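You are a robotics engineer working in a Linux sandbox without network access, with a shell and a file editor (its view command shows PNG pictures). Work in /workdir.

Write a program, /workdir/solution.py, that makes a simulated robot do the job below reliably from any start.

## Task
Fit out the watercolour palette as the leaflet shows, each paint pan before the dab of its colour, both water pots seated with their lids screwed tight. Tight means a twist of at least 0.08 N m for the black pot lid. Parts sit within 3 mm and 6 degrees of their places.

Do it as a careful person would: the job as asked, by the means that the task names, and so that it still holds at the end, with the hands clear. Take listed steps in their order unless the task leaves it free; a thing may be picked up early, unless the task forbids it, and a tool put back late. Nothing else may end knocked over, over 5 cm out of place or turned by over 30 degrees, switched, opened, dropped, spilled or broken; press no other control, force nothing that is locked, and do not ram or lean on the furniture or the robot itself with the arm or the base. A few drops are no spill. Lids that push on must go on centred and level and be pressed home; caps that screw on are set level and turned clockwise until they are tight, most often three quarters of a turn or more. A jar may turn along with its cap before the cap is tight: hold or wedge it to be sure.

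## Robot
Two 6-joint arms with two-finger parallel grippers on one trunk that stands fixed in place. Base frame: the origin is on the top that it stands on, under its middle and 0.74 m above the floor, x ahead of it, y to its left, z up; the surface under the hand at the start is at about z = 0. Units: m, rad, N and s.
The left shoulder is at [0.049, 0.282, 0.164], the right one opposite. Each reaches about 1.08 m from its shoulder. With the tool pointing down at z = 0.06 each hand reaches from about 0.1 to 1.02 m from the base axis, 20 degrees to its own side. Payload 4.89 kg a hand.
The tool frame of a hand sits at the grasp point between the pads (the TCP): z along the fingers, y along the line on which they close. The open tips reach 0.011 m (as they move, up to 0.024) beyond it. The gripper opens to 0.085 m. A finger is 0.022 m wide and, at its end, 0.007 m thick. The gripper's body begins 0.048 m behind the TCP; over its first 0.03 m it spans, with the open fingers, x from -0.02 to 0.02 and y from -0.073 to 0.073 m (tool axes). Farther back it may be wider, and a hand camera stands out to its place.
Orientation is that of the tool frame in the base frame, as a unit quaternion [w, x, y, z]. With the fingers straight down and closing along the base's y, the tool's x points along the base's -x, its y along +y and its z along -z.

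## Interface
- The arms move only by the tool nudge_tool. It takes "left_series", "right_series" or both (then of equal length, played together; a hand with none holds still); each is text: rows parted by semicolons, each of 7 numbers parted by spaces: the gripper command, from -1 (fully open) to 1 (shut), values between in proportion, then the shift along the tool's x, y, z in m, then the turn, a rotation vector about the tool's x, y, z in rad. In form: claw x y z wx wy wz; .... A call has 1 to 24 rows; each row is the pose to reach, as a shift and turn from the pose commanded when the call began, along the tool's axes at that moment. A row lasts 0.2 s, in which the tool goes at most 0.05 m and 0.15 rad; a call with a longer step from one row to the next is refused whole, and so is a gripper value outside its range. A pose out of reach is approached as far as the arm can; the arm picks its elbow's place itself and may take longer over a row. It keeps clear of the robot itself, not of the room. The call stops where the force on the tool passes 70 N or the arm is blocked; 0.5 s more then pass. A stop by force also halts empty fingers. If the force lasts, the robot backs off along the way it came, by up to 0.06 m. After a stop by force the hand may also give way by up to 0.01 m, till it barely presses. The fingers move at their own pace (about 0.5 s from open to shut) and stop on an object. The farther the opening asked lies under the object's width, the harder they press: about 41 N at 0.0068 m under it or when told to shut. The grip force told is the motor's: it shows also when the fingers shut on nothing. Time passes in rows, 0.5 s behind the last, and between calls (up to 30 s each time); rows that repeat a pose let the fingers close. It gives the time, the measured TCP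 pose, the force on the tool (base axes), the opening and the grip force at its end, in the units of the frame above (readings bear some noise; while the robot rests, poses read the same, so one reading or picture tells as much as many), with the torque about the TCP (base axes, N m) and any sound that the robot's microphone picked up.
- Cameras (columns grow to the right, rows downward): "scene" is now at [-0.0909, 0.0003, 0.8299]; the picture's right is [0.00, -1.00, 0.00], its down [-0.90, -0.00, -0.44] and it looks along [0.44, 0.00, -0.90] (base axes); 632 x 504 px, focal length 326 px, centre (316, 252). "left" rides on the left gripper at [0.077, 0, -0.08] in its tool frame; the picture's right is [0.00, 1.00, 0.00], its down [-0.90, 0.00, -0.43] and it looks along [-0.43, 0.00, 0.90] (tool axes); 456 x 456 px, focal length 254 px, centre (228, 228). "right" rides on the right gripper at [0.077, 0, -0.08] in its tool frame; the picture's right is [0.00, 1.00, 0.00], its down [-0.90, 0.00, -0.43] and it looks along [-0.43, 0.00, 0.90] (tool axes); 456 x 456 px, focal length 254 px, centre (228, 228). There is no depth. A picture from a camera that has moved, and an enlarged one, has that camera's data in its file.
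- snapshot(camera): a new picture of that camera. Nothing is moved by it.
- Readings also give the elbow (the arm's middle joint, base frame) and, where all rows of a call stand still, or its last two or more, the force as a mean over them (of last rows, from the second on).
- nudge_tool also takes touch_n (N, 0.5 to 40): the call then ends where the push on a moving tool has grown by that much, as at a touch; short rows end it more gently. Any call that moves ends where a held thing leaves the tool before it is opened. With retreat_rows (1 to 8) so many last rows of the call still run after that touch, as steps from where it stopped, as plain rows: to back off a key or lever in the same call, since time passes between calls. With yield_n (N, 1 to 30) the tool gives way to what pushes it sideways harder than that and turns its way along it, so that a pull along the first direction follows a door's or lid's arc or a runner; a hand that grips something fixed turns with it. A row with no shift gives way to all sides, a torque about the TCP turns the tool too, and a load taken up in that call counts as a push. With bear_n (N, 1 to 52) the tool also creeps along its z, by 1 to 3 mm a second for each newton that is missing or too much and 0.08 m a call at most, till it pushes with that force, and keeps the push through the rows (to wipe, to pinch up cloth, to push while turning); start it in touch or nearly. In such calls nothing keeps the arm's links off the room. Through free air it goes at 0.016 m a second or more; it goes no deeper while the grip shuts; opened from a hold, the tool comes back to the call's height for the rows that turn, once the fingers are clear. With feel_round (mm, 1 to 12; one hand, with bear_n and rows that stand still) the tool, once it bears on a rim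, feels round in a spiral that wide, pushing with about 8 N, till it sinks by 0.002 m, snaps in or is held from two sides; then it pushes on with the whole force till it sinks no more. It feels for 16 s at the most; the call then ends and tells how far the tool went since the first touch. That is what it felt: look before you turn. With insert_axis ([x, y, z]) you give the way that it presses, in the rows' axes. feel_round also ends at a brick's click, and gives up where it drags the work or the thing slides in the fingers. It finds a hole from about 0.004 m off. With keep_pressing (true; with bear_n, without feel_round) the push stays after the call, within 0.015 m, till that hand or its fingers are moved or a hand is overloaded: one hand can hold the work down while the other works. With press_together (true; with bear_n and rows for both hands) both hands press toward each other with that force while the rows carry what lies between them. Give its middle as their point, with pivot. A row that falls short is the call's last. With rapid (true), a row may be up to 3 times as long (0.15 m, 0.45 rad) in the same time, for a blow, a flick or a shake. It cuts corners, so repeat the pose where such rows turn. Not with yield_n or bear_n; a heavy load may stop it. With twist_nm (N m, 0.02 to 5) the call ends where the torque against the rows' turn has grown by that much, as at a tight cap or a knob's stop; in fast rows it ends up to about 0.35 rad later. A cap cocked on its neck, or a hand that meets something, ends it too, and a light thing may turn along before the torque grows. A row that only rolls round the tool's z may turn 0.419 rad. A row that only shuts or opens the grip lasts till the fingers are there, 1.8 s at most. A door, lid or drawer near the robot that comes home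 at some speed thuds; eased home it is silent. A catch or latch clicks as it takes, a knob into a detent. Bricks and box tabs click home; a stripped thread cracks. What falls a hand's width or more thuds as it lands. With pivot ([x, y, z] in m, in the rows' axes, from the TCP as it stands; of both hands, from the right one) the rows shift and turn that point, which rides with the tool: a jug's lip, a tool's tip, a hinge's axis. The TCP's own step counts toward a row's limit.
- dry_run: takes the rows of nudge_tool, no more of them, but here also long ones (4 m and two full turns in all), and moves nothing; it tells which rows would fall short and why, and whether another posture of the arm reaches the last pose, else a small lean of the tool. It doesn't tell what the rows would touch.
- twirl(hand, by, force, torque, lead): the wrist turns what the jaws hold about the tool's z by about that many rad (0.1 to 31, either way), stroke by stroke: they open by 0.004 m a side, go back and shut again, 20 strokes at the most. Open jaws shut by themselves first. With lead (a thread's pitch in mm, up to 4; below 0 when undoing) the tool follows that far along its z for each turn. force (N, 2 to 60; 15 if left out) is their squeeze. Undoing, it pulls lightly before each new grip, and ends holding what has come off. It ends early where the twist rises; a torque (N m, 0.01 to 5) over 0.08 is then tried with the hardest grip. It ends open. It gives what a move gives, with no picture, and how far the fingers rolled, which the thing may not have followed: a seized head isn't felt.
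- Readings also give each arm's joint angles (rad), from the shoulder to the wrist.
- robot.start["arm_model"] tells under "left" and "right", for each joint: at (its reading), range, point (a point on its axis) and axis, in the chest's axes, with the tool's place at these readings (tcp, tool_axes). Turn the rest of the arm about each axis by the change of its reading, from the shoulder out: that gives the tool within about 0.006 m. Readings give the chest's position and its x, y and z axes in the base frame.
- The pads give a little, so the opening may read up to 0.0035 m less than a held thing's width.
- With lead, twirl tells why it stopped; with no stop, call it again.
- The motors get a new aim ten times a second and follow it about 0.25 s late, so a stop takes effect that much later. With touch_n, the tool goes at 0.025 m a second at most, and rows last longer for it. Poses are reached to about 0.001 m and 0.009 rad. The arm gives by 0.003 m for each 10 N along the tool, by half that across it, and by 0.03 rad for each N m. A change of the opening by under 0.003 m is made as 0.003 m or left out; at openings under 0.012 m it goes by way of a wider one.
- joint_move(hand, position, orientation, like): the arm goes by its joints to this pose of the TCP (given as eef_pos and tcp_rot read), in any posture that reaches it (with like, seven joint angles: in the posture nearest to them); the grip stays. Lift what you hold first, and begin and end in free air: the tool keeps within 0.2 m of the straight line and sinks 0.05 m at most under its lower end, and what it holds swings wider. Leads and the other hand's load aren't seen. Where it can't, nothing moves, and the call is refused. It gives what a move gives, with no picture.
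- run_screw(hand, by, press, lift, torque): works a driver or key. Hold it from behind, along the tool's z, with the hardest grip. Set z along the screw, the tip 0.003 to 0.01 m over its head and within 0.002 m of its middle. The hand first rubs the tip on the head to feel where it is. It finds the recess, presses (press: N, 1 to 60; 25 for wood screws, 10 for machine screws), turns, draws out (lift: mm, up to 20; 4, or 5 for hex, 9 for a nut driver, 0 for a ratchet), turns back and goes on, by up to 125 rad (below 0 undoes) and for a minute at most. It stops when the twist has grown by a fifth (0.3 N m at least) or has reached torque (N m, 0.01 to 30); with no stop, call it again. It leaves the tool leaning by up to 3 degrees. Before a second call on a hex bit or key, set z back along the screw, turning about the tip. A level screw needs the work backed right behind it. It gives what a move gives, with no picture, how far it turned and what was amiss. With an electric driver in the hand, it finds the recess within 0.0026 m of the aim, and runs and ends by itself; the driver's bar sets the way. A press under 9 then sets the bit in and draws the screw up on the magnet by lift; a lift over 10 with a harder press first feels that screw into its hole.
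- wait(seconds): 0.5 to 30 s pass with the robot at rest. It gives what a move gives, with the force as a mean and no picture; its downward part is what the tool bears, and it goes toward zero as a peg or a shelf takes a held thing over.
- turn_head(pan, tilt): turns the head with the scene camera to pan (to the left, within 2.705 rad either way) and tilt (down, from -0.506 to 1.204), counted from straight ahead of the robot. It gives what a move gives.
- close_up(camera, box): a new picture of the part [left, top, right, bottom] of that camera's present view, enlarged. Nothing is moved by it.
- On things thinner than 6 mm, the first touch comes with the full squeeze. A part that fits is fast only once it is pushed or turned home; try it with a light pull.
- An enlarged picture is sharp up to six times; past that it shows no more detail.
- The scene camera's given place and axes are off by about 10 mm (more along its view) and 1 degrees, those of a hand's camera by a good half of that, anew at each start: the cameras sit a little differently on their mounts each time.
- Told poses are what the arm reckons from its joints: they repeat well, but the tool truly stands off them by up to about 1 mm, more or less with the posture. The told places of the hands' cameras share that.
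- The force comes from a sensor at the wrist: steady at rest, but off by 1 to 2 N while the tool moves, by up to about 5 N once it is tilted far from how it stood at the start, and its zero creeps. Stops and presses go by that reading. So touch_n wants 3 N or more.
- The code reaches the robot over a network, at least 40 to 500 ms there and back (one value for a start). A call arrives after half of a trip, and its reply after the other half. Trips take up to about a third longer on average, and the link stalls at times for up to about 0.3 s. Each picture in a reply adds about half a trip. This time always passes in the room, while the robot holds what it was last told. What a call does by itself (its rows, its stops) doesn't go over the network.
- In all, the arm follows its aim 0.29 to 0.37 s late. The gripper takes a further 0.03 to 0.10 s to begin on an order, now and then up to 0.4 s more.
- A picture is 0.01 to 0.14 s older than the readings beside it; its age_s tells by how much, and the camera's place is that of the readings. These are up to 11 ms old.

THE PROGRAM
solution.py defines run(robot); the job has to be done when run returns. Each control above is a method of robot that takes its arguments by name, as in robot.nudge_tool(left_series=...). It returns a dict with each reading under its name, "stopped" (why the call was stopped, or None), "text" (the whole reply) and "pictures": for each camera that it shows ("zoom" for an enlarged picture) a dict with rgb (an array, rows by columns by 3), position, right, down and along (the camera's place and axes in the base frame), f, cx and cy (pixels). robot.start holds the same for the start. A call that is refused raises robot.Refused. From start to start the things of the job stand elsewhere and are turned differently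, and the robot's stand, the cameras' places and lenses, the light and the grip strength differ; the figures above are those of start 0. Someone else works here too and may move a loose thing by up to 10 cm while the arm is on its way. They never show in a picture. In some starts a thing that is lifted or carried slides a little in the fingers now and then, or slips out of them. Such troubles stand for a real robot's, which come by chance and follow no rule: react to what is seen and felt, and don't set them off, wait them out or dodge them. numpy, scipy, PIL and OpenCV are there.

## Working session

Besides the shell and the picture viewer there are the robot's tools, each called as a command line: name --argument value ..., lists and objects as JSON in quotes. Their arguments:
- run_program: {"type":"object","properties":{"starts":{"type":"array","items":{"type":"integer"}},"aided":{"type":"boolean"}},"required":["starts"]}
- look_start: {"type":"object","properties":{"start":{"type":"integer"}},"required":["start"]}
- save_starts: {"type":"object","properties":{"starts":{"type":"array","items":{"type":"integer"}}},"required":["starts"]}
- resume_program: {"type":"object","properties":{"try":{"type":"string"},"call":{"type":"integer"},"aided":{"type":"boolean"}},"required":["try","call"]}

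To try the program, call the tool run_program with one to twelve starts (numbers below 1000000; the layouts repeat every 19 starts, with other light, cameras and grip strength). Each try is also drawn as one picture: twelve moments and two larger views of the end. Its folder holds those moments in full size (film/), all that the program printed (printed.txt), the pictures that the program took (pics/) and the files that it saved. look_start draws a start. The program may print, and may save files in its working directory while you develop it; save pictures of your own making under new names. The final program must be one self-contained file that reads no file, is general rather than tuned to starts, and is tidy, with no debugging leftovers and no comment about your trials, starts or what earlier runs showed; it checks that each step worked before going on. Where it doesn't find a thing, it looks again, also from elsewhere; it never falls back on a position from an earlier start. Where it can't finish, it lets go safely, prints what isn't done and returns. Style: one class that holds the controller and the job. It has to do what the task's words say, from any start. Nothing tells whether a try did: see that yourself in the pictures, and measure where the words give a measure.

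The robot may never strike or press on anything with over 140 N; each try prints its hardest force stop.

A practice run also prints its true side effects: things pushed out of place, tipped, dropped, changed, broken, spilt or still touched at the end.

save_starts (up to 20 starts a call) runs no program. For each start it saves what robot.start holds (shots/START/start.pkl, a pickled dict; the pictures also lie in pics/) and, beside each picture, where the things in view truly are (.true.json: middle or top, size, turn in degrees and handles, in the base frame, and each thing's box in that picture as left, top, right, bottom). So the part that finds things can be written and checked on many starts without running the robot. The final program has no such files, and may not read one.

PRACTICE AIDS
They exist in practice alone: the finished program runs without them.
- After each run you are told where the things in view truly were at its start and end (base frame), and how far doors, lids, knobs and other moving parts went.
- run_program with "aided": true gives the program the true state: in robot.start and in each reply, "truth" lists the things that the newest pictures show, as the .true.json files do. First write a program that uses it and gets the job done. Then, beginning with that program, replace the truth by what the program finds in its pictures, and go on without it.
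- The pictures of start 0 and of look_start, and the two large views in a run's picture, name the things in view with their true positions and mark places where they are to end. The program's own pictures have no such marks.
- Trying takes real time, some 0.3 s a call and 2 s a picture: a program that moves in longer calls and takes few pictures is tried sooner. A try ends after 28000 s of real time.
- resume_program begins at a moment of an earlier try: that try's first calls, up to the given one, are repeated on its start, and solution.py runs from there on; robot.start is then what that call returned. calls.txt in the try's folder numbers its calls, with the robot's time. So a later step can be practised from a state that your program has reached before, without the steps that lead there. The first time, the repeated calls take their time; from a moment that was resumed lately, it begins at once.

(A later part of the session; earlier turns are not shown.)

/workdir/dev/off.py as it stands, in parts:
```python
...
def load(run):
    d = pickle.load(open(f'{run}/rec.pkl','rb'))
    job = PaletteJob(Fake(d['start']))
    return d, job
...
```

```bash
cd /workdir; for s in 3 5 13 15; do echo "== $s"; grep -E "FAILED|STOP|SOUND|FEEL|STOCK|NONE|confirm" runs/016_start$s/log.txt | cut -c1-250; done
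```

```text
== 3
   65 #61 STOCK [ 0.33 -0.32  0.01] r0.22 views 3 cpu 8 gone [] new 8 ['dish@[ 487 -420   15] tilt 17 ag 0.91 ev 0.38', 'dish@[ 356 -458   16] tilt 18 ag 0.89 ev 0.37', 'lid@[ 261 -185   15] tilt 23 ag 0.85 ev 0.29'] missing {'pan': 12}
   88 #84 STOCK [0.35 0.29 0.01] r0.22 views 3 cpu 6 gone [] new 12 ['pan@[450 433  14] tilt 23 ag 0.95 ev 0.37', 'pan@[345 437  11] tilt 30 ag 0.95 ev 0.39', 'pan@[517 305  11] tilt 28 ag 0.94 ev 0.39', 'pan@[196 340  14] tilt 22 ag 0.96 ev 0.41', '
  149 #123   FEEL 6.0s d[-0.3 -0.9  0. ] r[ 1.  -0.2  0.5] ["left joints allow a turn about the tool's z of: [3.665, -2.269]", 'the left tool went since the first touch: [-0.0002, -0.0009, 0.0002]', 'stopped in row 2 (left hand): it sank and bears ag
  149 #123   STOP stopped in row 2 (left hand): it sank and bears again, or is held from two sides; the commanded pose is now the measured one
  257 #206   FEEL 6.8s d[-1.3 -1.6 -2.6] r[-0.  -0.   0.1] ["left joints allow a turn about the tool's z of: [3.84, -2.269]", 'the left tool went since the first touch: [-0.002, -0.0013, -0.0032]', 'stopped in row 2 (left hand): it sank and bears aga
  257 #206   STOP stopped in row 2 (left hand): it sank and bears again, or is held from two sides; the commanded pose is now the measured one
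  293 #229   FEEL 7.0s d[-2.  -1.3 -3.7] r[-0.5  0.3 -0. ] ["left joints allow a turn about the tool's z of: [3.84, -2.094]", 'the left tool went since the first touch: [-0.002, -0.0011, -0.0035]', 'stopped in row 2 (left hand): it sank and bears aga
  293 #229   STOP stopped in row 2 (left hand): it sank and bears again, or is held from two sides; the commanded pose is now the measured one
  324 #255   go FAILED left [0.19 0.33 0.08] [-0.2   0.36 -0.91]
  324 #255   pick FAILED
  459 #359   FEEL 7.0s d[-0.9 -1.6 -3.4] r[0.3 0.6 0.5] ["left joints allow a turn about the tool's z of: [3.665, -2.269]", 'the left tool went since the first touch: [-0.0009, -0.0016, -0.0035]', 'stopped in row 2 (left hand): it sank and bears agai
  459 #359   STOP stopped in row 2 (left hand): it sank and bears again, or is held from two sides; the commanded pose is now the measured one
  492 #383   FEEL 5.5s d[-0.4 -0.5  0. ] r[0.5 0.  0.7] ["left joints allow a turn about the tool's z of: [3.665, -2.269]", 'the left tool went since the first touch: [-0.0004, -0.0004, 0.0002]', 'stopped in row 2 (left hand): it sank and bears again
  492 #383   STOP stopped in row 2 (left hand): it sank and bears again, or is held from two sides; the commanded pose is now the measured one
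  556 #428   FEEL 9.5s d[-2.3 -7.7 -0.2] r[0.2 0.  2.4] ["right joints allow a turn about the tool's z of: [3.665, -2.269]", 'the right tool went since the first touch: [-0.0022, -0.0075, 0.0]']
  578 #450   palette FAILED ag 0.34 n 175 d[-2.9  -4.61  0.  ] r[0.  0.  1.4]
  683 #511   STOP stopped in row 17 (right hand): the torque grew by the amount asked; the commanded pose is now the measured one
  724 #540   FEEL 6.6s d[-0.1 -2.6  0. ] r[ 0.8  0.1 -0.6] ["right joints allow a turn about the tool's z of: [2.967, -2.967]", 'the right tool went since the first touch: [-0.0001, -0.0028, 0.0004]', 'stopped in row 2 (right hand): it sank and bears
  724 #540   STOP stopped in row 2 (right hand): it sank and bears again, or is held from two sides; the commanded pose is now the measured one
  790 #570   STOP stopped in row 17 (right hand): the torque grew by the amount asked; the commanded pose is now the measured one
  879 #637   FEEL 5.9s d[-1.6 -2.4 -1.7] r[ 0.5 -0.1  0.2] ["right joints allow a turn about the tool's z of: [2.618, -3.316]", 'the right tool went since the first touch: [-0.0013, -0.0022, -0.0015]', 'stopped in row 2 (right hand): it sank and bear
  879 #637   STOP stopped in row 2 (right hand): it sank and bears again, or is held from two sides; the commanded pose is now the measured one
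  916 #661   FEEL 6.9s d[ 0.  -3.2 -3.2] r[0.  1.1 2. ] ["right joints allow a turn about the tool's z of: [3.142, -2.793]", 'the right tool went since the first touch: [0.0, -0.0033, -0.0029]', 'stopped in row 2 (right hand): it sank and bears again
  916 #661   STOP stopped in row 2 (right hand): it sank and bears again, or is held from two sides; the commanded pose is now the measured one
  950 #684   FEEL 10.5s d[-1.3 -0.8 -4.4] r[-0.2  0.1  2.8] ["right joints allow a turn about the tool's z of: [3.142, -2.793]", 'the right tool went since the first touch: [-0.0015, -0.0007, -0.0044]', 'stopped in row 2 (right hand): it sank and bea
  950 #684   STOP stopped in row 2 (right hand): it sank and bears again, or is held from two sides; the commanded pose is now the measured one
  968 #711 STOCK [0.35 0.02 0.01] r0.18 views 3 cpu 1 gone [] new 0 [] missing {}
== 5
   64 #60 STOCK [ 0.32 -0.35  0.01] r0.22 views 3 cpu 6 gone [] new 8 ['dish@[ 464 -439   16] tilt 20 ag 0.92 ev 0.39'] missing {'pan': 12}
   85 #83 STOCK [0.35 0.29 0.01] r0.22 views 3 cpu 9 gone [] new 12 ['pan@[194 431  12] tilt 33 ag 0.97 ev 0.42', 'pan@[526 402  10] tilt 89 ag 0.87 ev 0.19'] missing {}
  183 #145   FEEL 6.1s d[-0.6 -0.5  0.1] r[0.6 0.  0.5] ["left joints allow a turn about the tool's z of: [2.094, -3.84]", 'the left tool went since the first touch: [-0.0005, -0.0005, 0.0002]', 'stopped in row 2 (left hand): it sank and bears again,
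  183 #145   STOP stopped in row 2 (left hand): it sank and bears again, or is held from two sides; the commanded pose is now the measured one
  221 #171   FEEL 4.7s d[-0.1  1.1 -0.3] r[-1.  -0.   0.2] ["left joints allow a turn about the tool's z of: [2.094, -3.84]", 'the left tool went since the first touch: [-0.0002, 0.0009, 0.0]', 'stopped in row 2 (left hand): it sank and bears again, 
  221 #171   STOP stopped in row 2 (left hand): it sank and bears again, or is held from two sides; the commanded pose is now the measured one
  252 #194   FEEL 5.3s d[ 0.2 -1.1  0.2] r[0.5 0.  0.5] ["left joints allow a turn about the tool's z of: [2.094, -3.84]", 'the left tool went since the first touch: [0.0002, -0.0008, 0.0002]', 'stopped in row 2 (left hand): it sank and bears again, 
  252 #194   STOP stopped in row 2 (left hand): it sank and bears again, or is held from two sides; the commanded pose is now the measured one
  284 #219   FEEL 4.9s d[-0.6  0.8 -0.1] r[-0.6 -0.3 -0.1] ["left joints allow a turn about the tool's z of: [2.269, -3.84]", 'the left tool went since the first touch: [-0.0007, 0.0011, 0.0003]', 'stopped in row 2 (left hand): it sank and bears agai
  284 #219   STOP stopped in row 2 (left hand): it sank and bears again, or is held from two sides; the commanded pose is now the measured one
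  368 #281   FEEL 5.7s d[ 0.2 -0.3 -3. ] r[0.4 0.1 0.1] ["left joints allow a turn about the tool's z of: [2.094, -3.84]", 'the left tool went since the first touch: [-0.0002, -0.0003, 0.0002]', 'stopped in row 2 (left hand): it sank and bears again,
  368 #281   STOP stopped in row 2 (left hand): it sank and bears again, or is held from two sides; the commanded pose is now the measured one
  638 #477   STOP stopped in row 18 (right hand): the torque grew by the amount asked; the commanded pose is now the measured one
  696 #517   STOP stopped in row 3 (right hand): the torque grew by the amount asked; the commanded pose is now the measured one
  745 #540   STOP stopped in row 14 (right hand): the torque grew by the amount asked; the commanded pose is now the measured one
  807 #598   go FAILED right [ 0.21 -0.46  0.08] [-0.35  0.02 -0.94]
  807 #598   pick FAILED
  807 #601   go FAILED right [ 0.21 -0.46  0.08] [-0.33  0.11 -0.94]
  807 #601   pick FAILED
  807 #605   go FAILED right [ 0.21 -0.46  0.08] [-0.29  0.19 -0.94]
  807 #605   pick FAILED
  838 #624   FEEL 5.6s d[ 0.4  0.  -2.9] r[0.1 0.3 1.9] ["right joints allow a turn about the tool's z of: [3.316, -2.793]", 'the right tool went since the first touch: [0.0001, -0.0003, -0.0002]', 'stopped in row 2 (right hand): it sank and bears ag
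  838 #624   STOP stopped in row 2 (right hand): it sank and bears again, or is held from two sides; the commanded pose is now the measured one
  881 #671 STOCK [ 0.29 -0.02  0.01] r0.18 views 3 cpu 1 gone [] new 0 [] missing {}
== 13
   63 #61 STOCK [ 0.33 -0.34  0.01] r0.22 views 3 cpu 19 gone [] new 7 [] missing {'pan': 12, 'dish': 1}
   96 #84 STOCK [0.35 0.29 0.01] r0.22 views 3 cpu 2 gone [] new 12 [] missing {'dish': 1}
  133 #102   FEEL 13.7s d[-2.5 -0.7 -2.2] r[-0.5  0.7 -0.3] ["left joints allow a turn about the tool's z of: [2.269, -3.665]", 'the left tool went since the first touch: [-0.0024, -0.0007, 0.0001]', 'stopped in row 2 (left hand): it sank and bears a
  133 #102   STOP stopped in row 2 (left hand): it sank and bears again, or is held from two sides; the commanded pose is now the measured one
  153 #124   palette FAILED ag 0.31 n 411 d[-1.08 -3.05  0.  ] r[ 0.   0.  -0.6]
  257 #199   FEEL 8.3s d[-0.7  2.8 -3.7] r[-0.7  0.4 -0.3] ["left joints allow a turn about the tool's z of: [2.094, -3.84]", 'the left tool went since the first touch: [-0.001, 0.0027, -0.0034]', 'stopped in row 2 (left hand): it sank and bears agai
  257 #199   STOP stopped in row 2 (left hand): it sank and bears again, or is held from two sides; the commanded pose is now the measured one
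  291 #223   FEEL 7.3s d[ 1.3  1.6 -3.7] r[-0.5  0.2  0.5] ["left joints allow a turn about the tool's z of: [2.094, -3.84]", 'the left tool went since the first touch: [0.0016, 0.0016, -0.0037]', 'stopped in row 2 (left hand): it sank and bears agai
  291 #223   STOP stopped in row 2 (left hand): it sank and bears again, or is held from two sides; the commanded pose is now the measured one
  319 #253   go FAILED left [0.2  0.43 0.08] [-0.33 -0.05 -0.94]
  319 #253   pick FAILED
  354 #285   go FAILED left [ 0.35 -0.15  0.09] [ 0.  0. -1.]
  370 #298   go FAILED left [0.23 0.39 0.08] [-0.33 -0.05 -0.94]
  370 #298   pick FAILED
  428 #336   FEEL 7.2s d[ 1.5  1.  -4.5] r[ 1.1  0.4 -0.1] ["left joints allow a turn about the tool's z of: [2.269, -3.84]", 'the left tool went since the first touch: [0.0009, 0.0001, -0.0037]', 'stopped in row 2 (left hand): it sank and bears agai
  428 #336   STOP stopped in row 2 (left hand): it sank and bears again, or is held from two sides; the commanded pose is now the measured one
  460 #360   FEEL 5.9s d[ 1.1 -0.5 -2.8] r[ 0.5  1.  -0.1] ["left joints allow a turn about the tool's z of: [2.094, -3.84]", 'the left tool went since the first touch: [0.0013, -0.0003, -0.0029]', 'stopped in row 2 (left hand): it sank and bears aga
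  460 #360   STOP stopped in row 2 (left hand): it sank and bears again, or is held from two sides; the commanded pose is now the measured one
  520 #406   FEEL 7.6s d[ 0.7  0.9 -4. ] r[-0.6  0.4  0.1] ["left joints allow a turn about the tool's z of: [2.094, -3.84]", 'the left tool went since the first touch: [-0.0002, 0.0012, -0.0032]', 'stopped in row 2 (left hand): it sank and bears aga
  520 #406   STOP stopped in row 2 (left hand): it sank and bears again, or is held from two sides; the commanded pose is now the measured one
  560 #431   FEEL 7.0s d[ 1.4  0.8 -3.4] r[0.  0.2 0.3] ["left joints allow a turn about the tool's z of: [2.094, -4.014]", 'the left tool went since the first touch: [0.0013, 0.001, -0.0035]', 'stopped in row 2 (left hand): it sank and bears again, 
  560 #431   STOP stopped in row 2 (left hand): it sank and bears again, or is held from two sides; the commanded pose is now the measured one
  608 #456   FEEL 17.9s d[-2.8 -3.9 -7.5] r[-0.2  0.1  0. ] ["right joints allow a turn about the tool's z of: [3.665, -2.443]", 'the right tool went since the first touch: [-0.0028, -0.0036, -0.0001]']
  755 #559   STOP stopped in row 16 (right hand): the torque grew by the amount asked; the commanded pose is now the measured one
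  835 #608   STOP stopped in row 3 (right hand): the torque grew by the amount asked; the commanded pose is now the measured one
  866 #624   STOP stopped in row 14 (right hand): the torque grew by the amount asked; the commanded pose is now the measured one
  947 #698 STOCK [0.35 0.29 0.01] r0.20 views 3 cpu 5 gone [] new 0 [] missing {'dish': 1}
  964 #720 confirm lid@[306  92  44] tilt 0 lid of water pot 1 ag 0.71 n 139 d[0. 0. 0.] r[0. 0. 0.]
  964 #720 confirm lid@[376  89  44] tilt 0 lid of water pot 2 ag 0.62 n 162 d[0. 0. 0.] r[0. 0. 0.]
  964 #720 STOCK [0.35 0.29 0.01] r0.22 views 3 cpu 6 gone [] new 0 [] missing {'dish': 1}
  984 #743 STOCK [ 0.33 -0.34  0.01] r0.22 views 3 cpu 4 gone [] new 1 ['dish@[ 348 -465   18] tilt 0 ag 0.89 ev 0.35'] missing {}
 1051 #807 STOCK [ 0.37 -0.02  0.01] r0.18 views 3 cpu 1 gone [] new 0 [] missing {}
== 15
   62 #53   go FAILED right [ 0.34 -0.32  0.32] [-0.21  0.28 -0.94]
   66 #60 STOCK [ 0.26 -0.23  0.01] r0.22 views 3 cpu 6 gone [] new 8 [] missing {'pan': 12}
   88 #84 STOCK [0.3  0.4  0.01] r0.22 views 3 cpu 10 gone [] new 12 ['pan@[460 517  15] tilt 26 ag 0.96 ev 0.43', 'pan@[462 413  14] tilt 24 ag 0.97 ev 0.41'] missing {}
  278 #232   pick FAILED
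  278 #237   go FAILED left [0.19 0.43 0.08] [-0.58 -0.64 -0.51]
  278 #237   pick FAILED
  282 #244   go FAILED right [0.19 0.41 0.08] [-0.55  0.51 -0.66]
  282 #244   pick FAILED
  428 #342   FEEL 17.3s d[-1.3  0.1 -0.6] r[ 0.8 -0.4 -0.2] ["left joints allow a turn about the tool's z of: [3.491, -2.618]", 'the left tool went since the first touch: [-0.0017, 0.0, -0.0002]']
  437 #352   pick FAILED
  538 #430   FEEL 10.2s d[-4.4 -0.6 -0.4] r[ 0.4 -0.  -0.3] ["left joints allow a turn about the tool's z of: [3.316, -2.618]", 'the left tool went since the first touch: [-0.0046, -0.0005, 0.0]', 'stopped in row 2 (left hand): it sank and bears agai
  538 #430   STOP stopped in row 2 (left hand): it sank and bears again, or is held from two sides; the commanded pose is now the measured one
  703 #542   STOP stopped in row 17 (right hand): the torque grew by the amount asked; the commanded pose is now the measured one
  803 #598   STOP stopped in row 17 (right hand): the torque grew by the amount asked; the commanded pose is now the measured one
  929 #710 STOCK [0.28 0.11 0.01] r0.18 views 3 cpu 1 gone [] new 0 [] missing {}
```

```bash
cd /workdir; sed -n '6,75p' runs/016_start13/log.txt | grep -v STOP | cut -c1-140
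```

```text
   96 #84 PLAN paint pan 1 try 1 pan@[367 262  16] tilt 1 left cost 0.90 w 0.032 lean 1/0 
  102 #88   again ag 0.89 d[ 0.56 -0.06 -0.4 ] r[-0.   0.3  0.3]
  113 #96   held ag [0.39 0.77 0.77 0.41 0.58 0.57] d[ 0.   -0.22  3.62] r[-0.1  0.9 -0.1]
  113 #97   palette ag 0.87 n 407 d[-1.82  0.86  0.  ] r[0.  0.  0.1]
  133 #102   FEEL 13.7s d[-2.5 -0.7 -2.2] r[-0.5  0.7 -0.3] ["left joints allow a turn about the tool's z of: [2.269, -3.665]", 'the left to
  134 #103   press d[-2.1  -0.91 -1.15] r[-0.3  0.5 -0.2] F [-0.5 -2.1  1.7] calls 6
  138 #107   again ag 0.98 d[-3.38 -1.02 -0.36] r[ 0.8 -0.3 -0.2]
  138 #107 PLAN paint pan 1 try 2 pan@[ 296 -145   22] tilt 1 left cost 1.12 w 0.032 lean 1/0 
  140 #111   again ag 0.98 d[ 0.24 -0.14 -0.19] r[-0.1  0.4 -0.2]
  148 #119   held ag [0.82 0.82 0.82 0.82 0.82 0.83] d[ 0.01 -0.12  2.1 ] r[ 0.1 -1.3 -0.1]
  153 #124 find_palette 0.94
  153 #124   palette FAILED ag 0.31 n 411 d[-1.08 -3.05  0.  ] r[ 0.   0.  -0.6]
  153 #124 PLAN paint pan 1 try 3 pan@[ 297 -145   22] tilt 1 left cost 0.01 w 0.032 lean 2/1 
  163 #128   held ag [0.76 0.7  0.7  0.74 0.7  0.6 ] d[ 0.    0.01 -0.01] r[-0.1  0.1  0.1]
  163 #129   palette ag 0.86 n 417 d[-1.41  0.97  0.  ] r[0. 0. 0.]
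  168 #132   press d[ 0.78 -0.66 -2.11] r[-0.4 -0.  -0. ] F [ 2.7 -0.4  0.9] calls 3
  172 #136   again ag 0.99 d[-0.62 -0.11 -0.29] r[ 0.4  0.2 -0.2]
  172 #136 PLAN paint pan 2 try 1 pan@[485 178  16] tilt 0 left cost 0.91 w 0.032 lean 0/0 
  176 #140   again ag 0.96 d[ 0.43  0.09 -0.32] r[-0.1 -0.   0.2]
  186 #148   held ag [0.75 0.75 0.75 0.77 0.73 0.74] d[ 0.01 -0.07  1.88] r[-0.1  0.7  0.2]
  186 #149   palette ag 0.84 n 424 d[-0.08  0.06  0.  ] r[ 0.  0. -0.]
  192 #153   press d[ 0.86 -0.27 -1.71] r[-0.3  0.  -0.1] F [ 2.4 -0.8  1.2] calls 4
  196 #157   again ag 0.99 d[-0.5   0.35 -0.35] r[ 0.7  0.  -0.1]
  196 #157 PLAN paint pan 3 try 1 pan@[396 436   8] tilt 0 left cost 1.21 w 0.032 lean 0/0 
  204 #162   again ag 0.95 d[ 0.42 -0.55 -0.62] r[-0.1  0.1  0. ]
  217 #171   held ag [0.86 0.85 0.84 0.87 0.87 0.87] d[ 0.01 -0.09  1.82] r[-0.1  0.2  0. ]
  217 #172   palette ag 0.85 n 425 d[-0.15 -0.02  0.  ] r[ 0.  0. -0.]
  223 #176   press d[ 0.59 -0.84 -1.66] r[-0.3  0.1 -0.1] F [2.4 0.  0.6] calls 4
  227 #180   again ag 0.99 d[-0.54 -0.4  -0.58] r[ 0.7 -0.3  0.1]
  227 #180 PLAN paint pan 4 try 1 pan@[500 292  16] tilt 0 left cost 0.91 w 0.032 lean 0/0 
  233 #185   again ag 0.96 d[ 0.41 -0.17 -0.32] r[-0.1 -0.1 -0.1]
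  242 #193   held ag [0.78 0.8  0.78 0.85 0.87 0.79] d[-0.02  0.06 -0.22] r[ 0.3  0.3 -0.4]
  242 #194   palette ag 0.79 n 363 d[-0.24 -0.09  0.  ] r[ 0.  0. -0.]
  257 #199   FEEL 8.3s d[-0.7  2.8 -3.7] r[-0.7  0.4 -0.3] ["left joints allow a turn about the tool's z of: [2.094, -3.84]", 'the left tool
  258 #200   press d[ 0.39  2.66 -0.21] r[-0.4  0.2 -0.3] F [-0.2  1.9 -0.4] calls 6
  262 #204   again ag 0.99 d[-1.09  1.96 -0.37] r[ 0.4  0.1 -0.3]
  262 #204 PLAN paint pan 5 try 1 pan@[371 348  16] tilt 0 left cost 0.91 w 0.032 lean 0/0 
  266 #208   again ag 0.96 d[ 0.3  -0.41 -0.5 ] r[0.2 0.1 0.1]
  276 #216   held ag [0.8  0.81 0.81 0.88 0.85 0.82] d[-0.01  0.1   0.43] r[ 0.2 -0.2 -0.1]
  276 #217   palette ag 0.77 n 359 d[-1.36  1.51  0.  ] r[ 0.   0.  -0.3]
  291 #223   FEEL 7.3s d[ 1.3  1.6 -3.7] r[-0.5  0.2  0.5] ["left joints allow a turn about the tool's z of: [2.094, -3.84]", 'the left tool
  292 #224   press d[ 2.01  1.57 -0.57] r[-0.6  0.1  0.6] F [-1.3  0.1  0.4] calls 7
  296 #228   again ag 0.99 d[ 0.43  0.66 -0.41] r[ 0.7 -0.   0.1]
  296 #228 PLAN paint pan 6 try 1 pan@[316 212  16] tilt 0 left cost 0.91 w 0.032 lean 0/0 
  299 #232   again ag 0.97 d[ 0.47 -0.   -0.56] r[0.1 0.1 0.2]
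  308 #240   held ag [0.86 0.86 0.86 0.86 0.87 0.88] d[0.   0.03 1.01] r[-0.2  0.4  0.1]
  308 #241   palette ag 0.80 n 347 d[-0.08  0.53  0.  ] r[ 0.   0.  -0.1]
  314 #244   press d[ 1.13  0.02 -1.24] r[-0.1 -0.5 -0. ] F [ 3.7 -0.9  0.4] calls 3
  319 #249   again ag 0.99 d[-0.38 -0.16 -0.44] r[ 0.8  0.5 -0.4]
  319 #249 PLAN paint pan 7 try 1 pan@[207 435   8] tilt 1 left cost 4.08 w 0.021 lean 19/20 STAGE [0.37 0.45 0.01] tilt 0
  319 #253   go FAILED left [0.2  0.43 0.08] [-0.33 -0.05 -0.94]
  319 #253   pick FAILED
  319 #253 PLAN paint pan 7 try 2 pan@[207 435   8] tilt 1 left cost 5.53 w 0.021 lean 29/30 STAGE [0.37 0.45 0.01] tilt 0
  325 #257   again ag 0.99 d[-0.1  -0.64 -0.41] r[-0.   0.3  0.2]
  334 #265   held ag [0.78 0.78 0.78 0.89 0.9  0.89] d[-0.01 -0.28 -0.25] r[-0.2  0.9  0.1]
  340 #268   press d[ 0.21 -0.53 -0.02] r[0.  0.1 0.1] F [-0.5 -0.3  1.7] calls 3
  344 #272   again ag 0.99 d[-0.73  0.1  -0.34] r[-0.1  0.2 -0.2]
  344 #272 PLAN paint pan 7 try 3 pan@[364 448   7] tilt 0 left cost 0.92 w 0.032 lean 0/0 
  349 #276   again ag 0.96 d[ 0.37  0.47 -0.38] r[-0.  -0.  -0.1]
  354 #285   go FAILED left [ 0.35 -0.15  0.09] [ 0.  0. -1.]
  354 #285 PLAN paint pan 7 try 4 pan@[365 448   7] tilt 0 left cost 0.11 w 0.032 lean 0/0 
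  360 #289   held ag [0.7  0.7  0.71 0.73 0.71 0.72] d[ 0.   -0.04  1.72] r[-0.1 -0.3  0.1]
  360 #290   palette ag 0.78 n 268 d[ 0.63 -0.7   0.  ] r[0. 0. 0.]
  366 #294   press d[ 0.98  0.33 -2.25] r[-0.1 -0.4  0.1] F [-0.4  0.1  0.8] calls 4
  370 #298   again ag 0.98 d[-0.14  0.05 -0.82] r[-0.9  0.2 -0.2]
  370 #298 PLAN paint pan 8 try 1 pan@[222 384  17] tilt 1 left cost 1.80 w 0.021 lean 19/20 STAGE [0.35 0.35 0.02] tilt 0
  370 #298   go FAILED left [0.23 0.39 0.08] [-0.33 -0.05 -0.94]
```

```bash
cd /workdir; sed -n '6,62p' runs/016_start3/log.txt | grep -v STOP | cut -c1-140
```

```text
   88 #84 PLAN paint pan 1 try 1 pan@[450 433  14] tilt 23 left cost 0.99 w 0.032 lean 23/0 
  100 #88   again ag 0.96 d[ 0.56 -0.82 -0.36] r[ 0.2  0.  -0.6]
  111 #96   held ag [0.76 0.76 0.76 0.75 0.64 0.64] d[ 0.01 -1.22  1.27] r[-0.1  0.2 -0.1]
  111 #97   palette ag 0.85 n 392 d[ 1.01 -1.31  0.  ] r[0. 0. 0.]
  117 #100   press d[ 0.38 -0.02 -0.6 ] r[-0.3  0.1 -0.1] F [ 0.2 -0.1  0.4] calls 3
  121 #104   again ag 0.98 d[-0.53  0.36 -0.51] r[0.2 1.  0.1]
  121 #104 PLAN paint pan 2 try 1 pan@[328 221  17] tilt 0 left cost 0.91 w 0.032 lean 0/0 
  125 #108   again ag 0.94 d[-0.01  0.13 -0.33] r[-0.1  0.4 -0.2]
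  135 #116   held ag [0.79 0.64 0.65 0.79 0.59 0.55] d[-0.   -1.58 -1.26] r[ 0.1 -2.7 -0.4]
  135 #117   palette ag 0.85 n 394 d[-0.06  0.28  0.  ] r[ 0.  0. -0.]
  149 #123   FEEL 6.0s d[-0.3 -0.9  0. ] r[ 1.  -0.2  0.5] ["left joints allow a turn about the tool's z of: [3.665, -2.269]", 'the left too
  150 #124   press d[-0.35 -1.11  1.55] r[ 0.7 -0.3  0.6] F [-0.2  0.   1.3] calls 7
  154 #128   again ag 0.99 d[ 0.45 -0.   -0.46] r[0.  0.9 0.5]
  154 #128 PLAN paint pan 3 try 1 pan@[192 223  12] tilt 33 left cost 1.84 w 0.032 lean 7/40 STAGE [0.42 0.23 0.02] tilt 0
  159 #132   again ag 0.95 d[ 0.14 -0.03 -0.31] r[ 0.   0.1 -0.1]
  169 #140   held ag [0.96 0.98 0.98 0.99 0.64 0.59] d[-0.02 -1.39  0.34] r[-0.1  2.8 -0. ]
  175 #143   press d[-0.36 -0.47 -0.09] r[0.  0.1 0.1] F [-0.3 -0.8  1. ] calls 3
  180 #148   again ag 0.99 d[-0.34 -0.04 -0.45] r[-0.  -0.1  0.1]
  180 #148 PLAN paint pan 3 try 2 pan@[423 234  16] tilt 0 left cost 0.90 w 0.032 lean 0/0 
  184 #152   again ag 0.95 d[ 0.34  0.12 -0.23] r[0.1 0.1 0. ]
  193 #160   held ag [0.68 0.68 0.68 0.69 0.63 0.66] d[ 0.   -1.24  0.37] r[ 0.3  1.1 -0.6]
  193 #161   palette ag 0.84 n 394 d[0.21 0.05 0.  ] r[0. 0. 0.]
  199 #164   press d[ 0.37 -0.35 -0.6 ] r[-0.1 -0.1  0.1] F [-0.3  0.   1.9] calls 3
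  203 #168   again ag 0.99 d[-0.26  0.22 -0.41] r[-0.1  1.1  0.1]
  203 #168 PLAN paint pan 4 try 1 pan@[322 365  17] tilt 0 left cost 0.91 w 0.032 lean 0/0 
  208 #172   again ag 0.94 d[ 0.01 -0.23 -0.46] r[-0.   0.  -0.2]
  218 #180   held ag [0.77 0.77 0.77 0.77 0.76 0.62] d[-0.01 -1.23  0.36] r[-0.1  0.7 -0.1]
  218 #181   palette ag 0.80 n 338 d[-0.02 -0.31  0.  ] r[ 0.   0.  -0.1]
  224 #184   press d[ 0.03 -0.08 -0.19] r[-0.  -0.1 -0. ] F [ 0.1 -0.1  1.3] calls 3
  228 #188   again ag 0.98 d[-0.13  0.21 -0.29] r[-0.3  0.7 -0.1]
  228 #188 PLAN paint pan 5 try 1 pan@[408 362  17] tilt 0 left cost 0.92 w 0.032 lean 0/0 
  233 #192   again ag 0.94 d[-0.11  0.33 -0.51] r[-0.  -0.   0.2]
  243 #200   held ag [0.67 0.58 0.58 0.65 0.69 0.67] d[-0.01 -1.47 -0.28] r[ 0.1  1.7 -0.3]
  243 #201   palette ag 0.76 n 285 d[-0.06  0.03  0.  ] r[0. 0. 0.]
  257 #206   FEEL 6.8s d[-1.3 -1.6 -2.6] r[-0.  -0.   0.1] ["left joints allow a turn about the tool's z of: [3.84, -2.269]", 'the left tool
  258 #207   press d[-2.46 -1.45  0.65] r[ 0.3 -0.2 -0.1] F [-1.4 -0.9  0.2] calls 6
  262 #211   again ag 0.99 d[-0.81 -0.43 -0.51] r[0.3 1.2 0.1]
  262 #211 PLAN paint pan 6 try 1 pan@[345 437  11] tilt 30 left cost 1.04 w 0.032 lean 30/0 
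  268 #215   again ag 0.98 d[ 0.25 -0.09 -0.34] r[-0.1  0.1 -0.3]
  280 #223   held ag [0.72 0.82 0.79 0.74 0.7  0.71] d[-0.01 -1.38 -2.13] r[-0.4  1.   0.3]
  280 #224   palette ag 0.79 n 272 d[-0.88 -0.84  0.  ] r[ 0.   0.  -0.2]
  293 #229   FEEL 7.0s d[-2.  -1.3 -3.7] r[-0.5  0.3 -0. ] ["left joints allow a turn about the tool's z of: [3.84, -2.094]", 'the left tool
  294 #230   press d[-1.98 -1.28  1.51] r[-0.2  0.2  0.2] F [-2.3 -0.1  0.3] calls 6
  298 #234   again ag 0.99 d[-0.97 -0.58 -0.5 ] r[0.1 1.  0.1]
  298 #234 PLAN paint pan 7 try 1 pan@[517 305  11] tilt 28 left cost 1.27 w 0.032 lean 18/10 
  303 #238   again ag 0.97 d[ 0.1  -0.03 -0.43] r[ 0.   0.7 -0. ]
  313 #246   held ag [0.65 0.67 0.68 0.64 0.56 0.7 ] d[ 0.02 -0.6   2.72] r[-0. -0. -0.]
  313 #247   palette ag 0.84 n 285 d[-1.21 -0.93  0.  ] r[ 0.  0. -0.]
  319 #250   press d[ 0.11 -0.01 -1.14] r[-0.2 -0.1 -0.1] F [0.6 0.9 0.7] calls 3
  324 #255   again ag 0.99 d[-0.13 -0.13 -0.52] r[-0.   1.1 -0.1]
  324 #255 PLAN paint pan 8 try 1 pan@[196 340  14] tilt 22 left cost 2.52 w 0.021 lean 24/40 STAGE [0.36 0.37 0.02] tilt 0
  324 #255   go FAILED left [0.19 0.33 0.08] [-0.2   0.36 -0.91]
  324 #255   pick FAILED
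  324 #255 PLAN paint pan 8 try 2 pan@[196 340  14] tilt 22 left cost 2.62 w 0.021 lean 24/40 STAGE [0.36 0.37 0.02] tilt 0
```

```bash
cd /workdir; cat > dev/q4.py <<'EOF'
import pickle,sys,re,numpy as np
for run in sys.argv[1:]:
    d=pickle.load(open(f'runs/{run}/rec.pkl','rb')); print('==',run)
    for i,(n,kw,r) in enumerate(d['log']):
        if n=='dry_run' and (isinstance(r,str) or 'fall short' in r['text']):
            rows=list(kw.values())[0].count(';')+1
            print(i+1,rows,(r if isinstance(r,str) else r['text'])[:230].replace('\n',' '))
EOF
python dev/q4.py 016_start{3,5,13,15}
```

```text
== 016_start3
== 016_start5
594 24 right hand would fall short: row 15, 16, 17, 18, 19, 20, 21, 22, 23, 24 (row 15: joint 6 at its end (1 is at the shoulder); short by 0.008 m and 1.623 rad; another posture of the arm reaches the last pose)
595 24 right hand would fall short: row 15, 16, 17, 18, 19, 20, 21, 22, 23, 24 (row 15: joint 6 at its end (1 is at the shoulder); short by 0.008 m and 1.518 rad; another posture of the arm reaches the last pose)
596 24 right hand would fall short: row 15, 16, 17, 18, 19, 20, 21, 22, 23, 24 (row 15: joint 6 at its end (1 is at the shoulder); short by 0.008 m and 1.623 rad; another posture of the arm reaches the last pose)
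597 24 right hand would fall short: row 15, 16, 17, 18, 19, 20, 21, 22, 23, 24 (row 15: joint 6 at its end (1 is at the shoulder); short by 0.008 m and 1.623 rad; another posture of the arm reaches the last pose)
598 24 right hand would fall short: row 15, 16, 17, 18, 19, 20, 21, 22, 23, 24 (row 15: joint 6 at its end (1 is at the shoulder); short by 0.008 m and 1.623 rad; another posture of the arm reaches the last pose)
599 24 right hand would fall short: row 15, 16, 17, 18, 19, 20, 21, 22, 23, 24 (row 15: joint 6 at its end (1 is at the shoulder); short by 0.009 m and 1.536 rad; another posture of the arm reaches the last pose)
600 24 right hand would fall short: row 14, 15, 16, 17, 18, 19, 20, 21, 22, 23, 24 (row 14: joint 6 at its end (1 is at the shoulder); short by 0.009 m and 1.623 rad; another posture of the arm reaches the last pose)
601 24 right hand would fall short: row 14, 15, 16, 17, 18, 19, 20, 21, 22, 23, 24 (row 14: joint 6 at its end (1 is at the shoulder); short by 0.009 m and 1.623 rad; another posture of the arm reaches the last pose)
602 24 right hand would fall short: row 14, 15, 16, 17, 18, 19, 20, 21, 22, 23, 24 (row 14: joint 6 at its end (1 is at the shoulder); short by 0.008 m and 1.571 rad; another posture of the arm reaches the last pose)
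603 24 right hand would fall short: row 14, 15, 16, 17, 18, 19, 20, 21, 22, 23, 24 (row 14: joint 6 at its end (1 is at the shoulder); short by 0.008 m and 1.484 rad; another posture of the arm reaches the last pose)
604 24 right hand would fall short: row 14, 15, 16, 17, 18, 19, 20, 21, 22, 23, 24 (row 14: joint 6 at its end (1 is at the shoulder); short by 0.008 m and 1.484 rad; another posture of the arm reaches the last pose)
605 24 right hand would fall short: row 14, 15, 16, 17, 18, 19, 20, 21, 22, 23, 24 (row 14: joint 6 at its end (1 is at the shoulder); short by 0.008 m and 1.484 rad; another posture of the arm reaches the last pose)
== 016_start13
250 24 left hand would fall short: row 15, 16, 17, 18, 19, 20, 21, 22, 23, 24 (row 15: joint 6 at its end (1 is at the shoulder); short by 0.006 m and 1.693 rad; another posture of the arm reaches the last pose)
251 24 left hand would fall short: row 15, 16, 17, 18, 19, 20, 21, 22, 23, 24 (row 15: joint 6 at its end (1 is at the shoulder); short by 0.006 m and 1.693 rad; another posture of the arm reaches the last pose)
252 24 left hand would fall short: row 15, 16, 17, 18, 19, 20, 21, 22, 23, 24 (row 15: joint 6 at its end (1 is at the shoulder); short by 0.006 m and 1.693 rad; another posture of the arm reaches the last pose)
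253 24 left hand would fall short: row 15, 16, 17, 18, 19, 20, 21, 22, 23, 24 (row 15: joint 6 at its end (1 is at the shoulder); short by 0.006 m and 1.693 rad; another posture of the arm reaches the last pose)
281 24 left hand would fall short: row 20, 21, 22, 23, 24 (row 20: joint 6 at its end (1 is at the shoulder); short by 0.021 m and 2.845 rad; another posture of the arm reaches the last pose)
282 24 left hand would fall short: row 19, 20, 21, 22, 23, 24 (row 19: joint 6 at its end (1 is at the shoulder); short by 0.009 m and 2.793 rad; another posture of the arm reaches the last pose)
283 24 left hand would fall short: row 19, 20, 21, 22, 23, 24 (row 19: joint 6 at its end (1 is at the shoulder); short by 0.011 m and 2.566 rad; another posture of the arm reaches the last pose)
284 24 left hand would fall short: row 19, 20, 21, 22, 23, 24 (row 19: joint 6 at its end (1 is at the shoulder); short by 0.011 m and 2.862 rad; another posture of the arm reaches the last pose)
285 24 left hand would fall short: row 18, 19, 20, 21, 22, 23, 24 (row 18: joint 6 at its end (1 is at the shoulder); short by 0.017 m and 2.775 rad; another posture of the arm reaches the last pose)
== 016_start15
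227 9 left hand would fall short: row 8, 9 (row 8: the arm would meet the robot's body; short by 0.004 m and 0.017 rad; no clear posture reaches the last pose from here; it does with the tool turned by [-0.122, 0.122, 0.192] rad about t
232 1 left hand would fall short: row 1 (row 1: the arm would meet the robot's body; short by 0.044 m and 0.0 rad; another posture of the arm reaches the last pose)
233 17 left hand would fall short: row 13, 14, 15, 16, 17 (row 13: the arm would meet the robot's body; short by 0.007 m and 0.157 rad; no clear posture reaches the last pose from here)
234 23 left hand would fall short: row 22, 23 (row 22: the arm would meet the robot's body; short by 0.014 m and 0.0 rad; no clear posture reaches the last pose from here)
235 24 left hand would fall short: row 23, 24 (row 23: the arm would meet the robot's body; short by 0.015 m and 0.0 rad; no clear posture reaches the last pose from here)
236 21 left hand would fall short: row 16, 17, 18, 19, 20, 21 (row 16: the arm would meet the robot's body; short by 0.004 m and 0.157 rad; no clear posture reaches the last pose from here)
237 24 left hand would fall short: row 21, 22, 23, 24 (row 21: the arm would meet the robot's body; short by 0.01 m and 0.0 rad; no clear posture reaches the last pose from here)
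240 21 right hand would fall short: row 19, 20, 21 (row 19: the arm would meet the other arm; short by 0.027 m and 0.035 rad; another posture of the arm reaches the last pose)
241 24 right hand would fall short: row 22, 23, 24 (row 22: the arm would meet the other arm; short by 0.032 m and 0.0 rad; another posture of the arm reaches the last pose)
242 24 right hand would fall short: row 22, 23, 24 (row 22: the arm would meet the other arm; short by 0.025 m and 0.0 rad; another posture of the arm reaches the last pose)
243 23 right hand would fall short: row 19, 20, 21, 22, 23 (row 19: the arm would meet the other arm; short by 0.035 m and 0.052 rad; another posture of the arm reaches the last pose)
244 24 right hand would fall short: row 19, 20, 21, 22, 23, 24 (row 19: the arm would meet the other arm; short by 0.006 m and 0.0 rad; another posture of the arm reaches the last pose)
352 1 left hand would fall short: row 1 (row 1: the arm would meet the robot's body; short by 0.013 m and 0.0 rad; no clear posture reaches the last pose from here; it does with the tool turned by [-0.175, 0.192, 0.0] rad about the base
```

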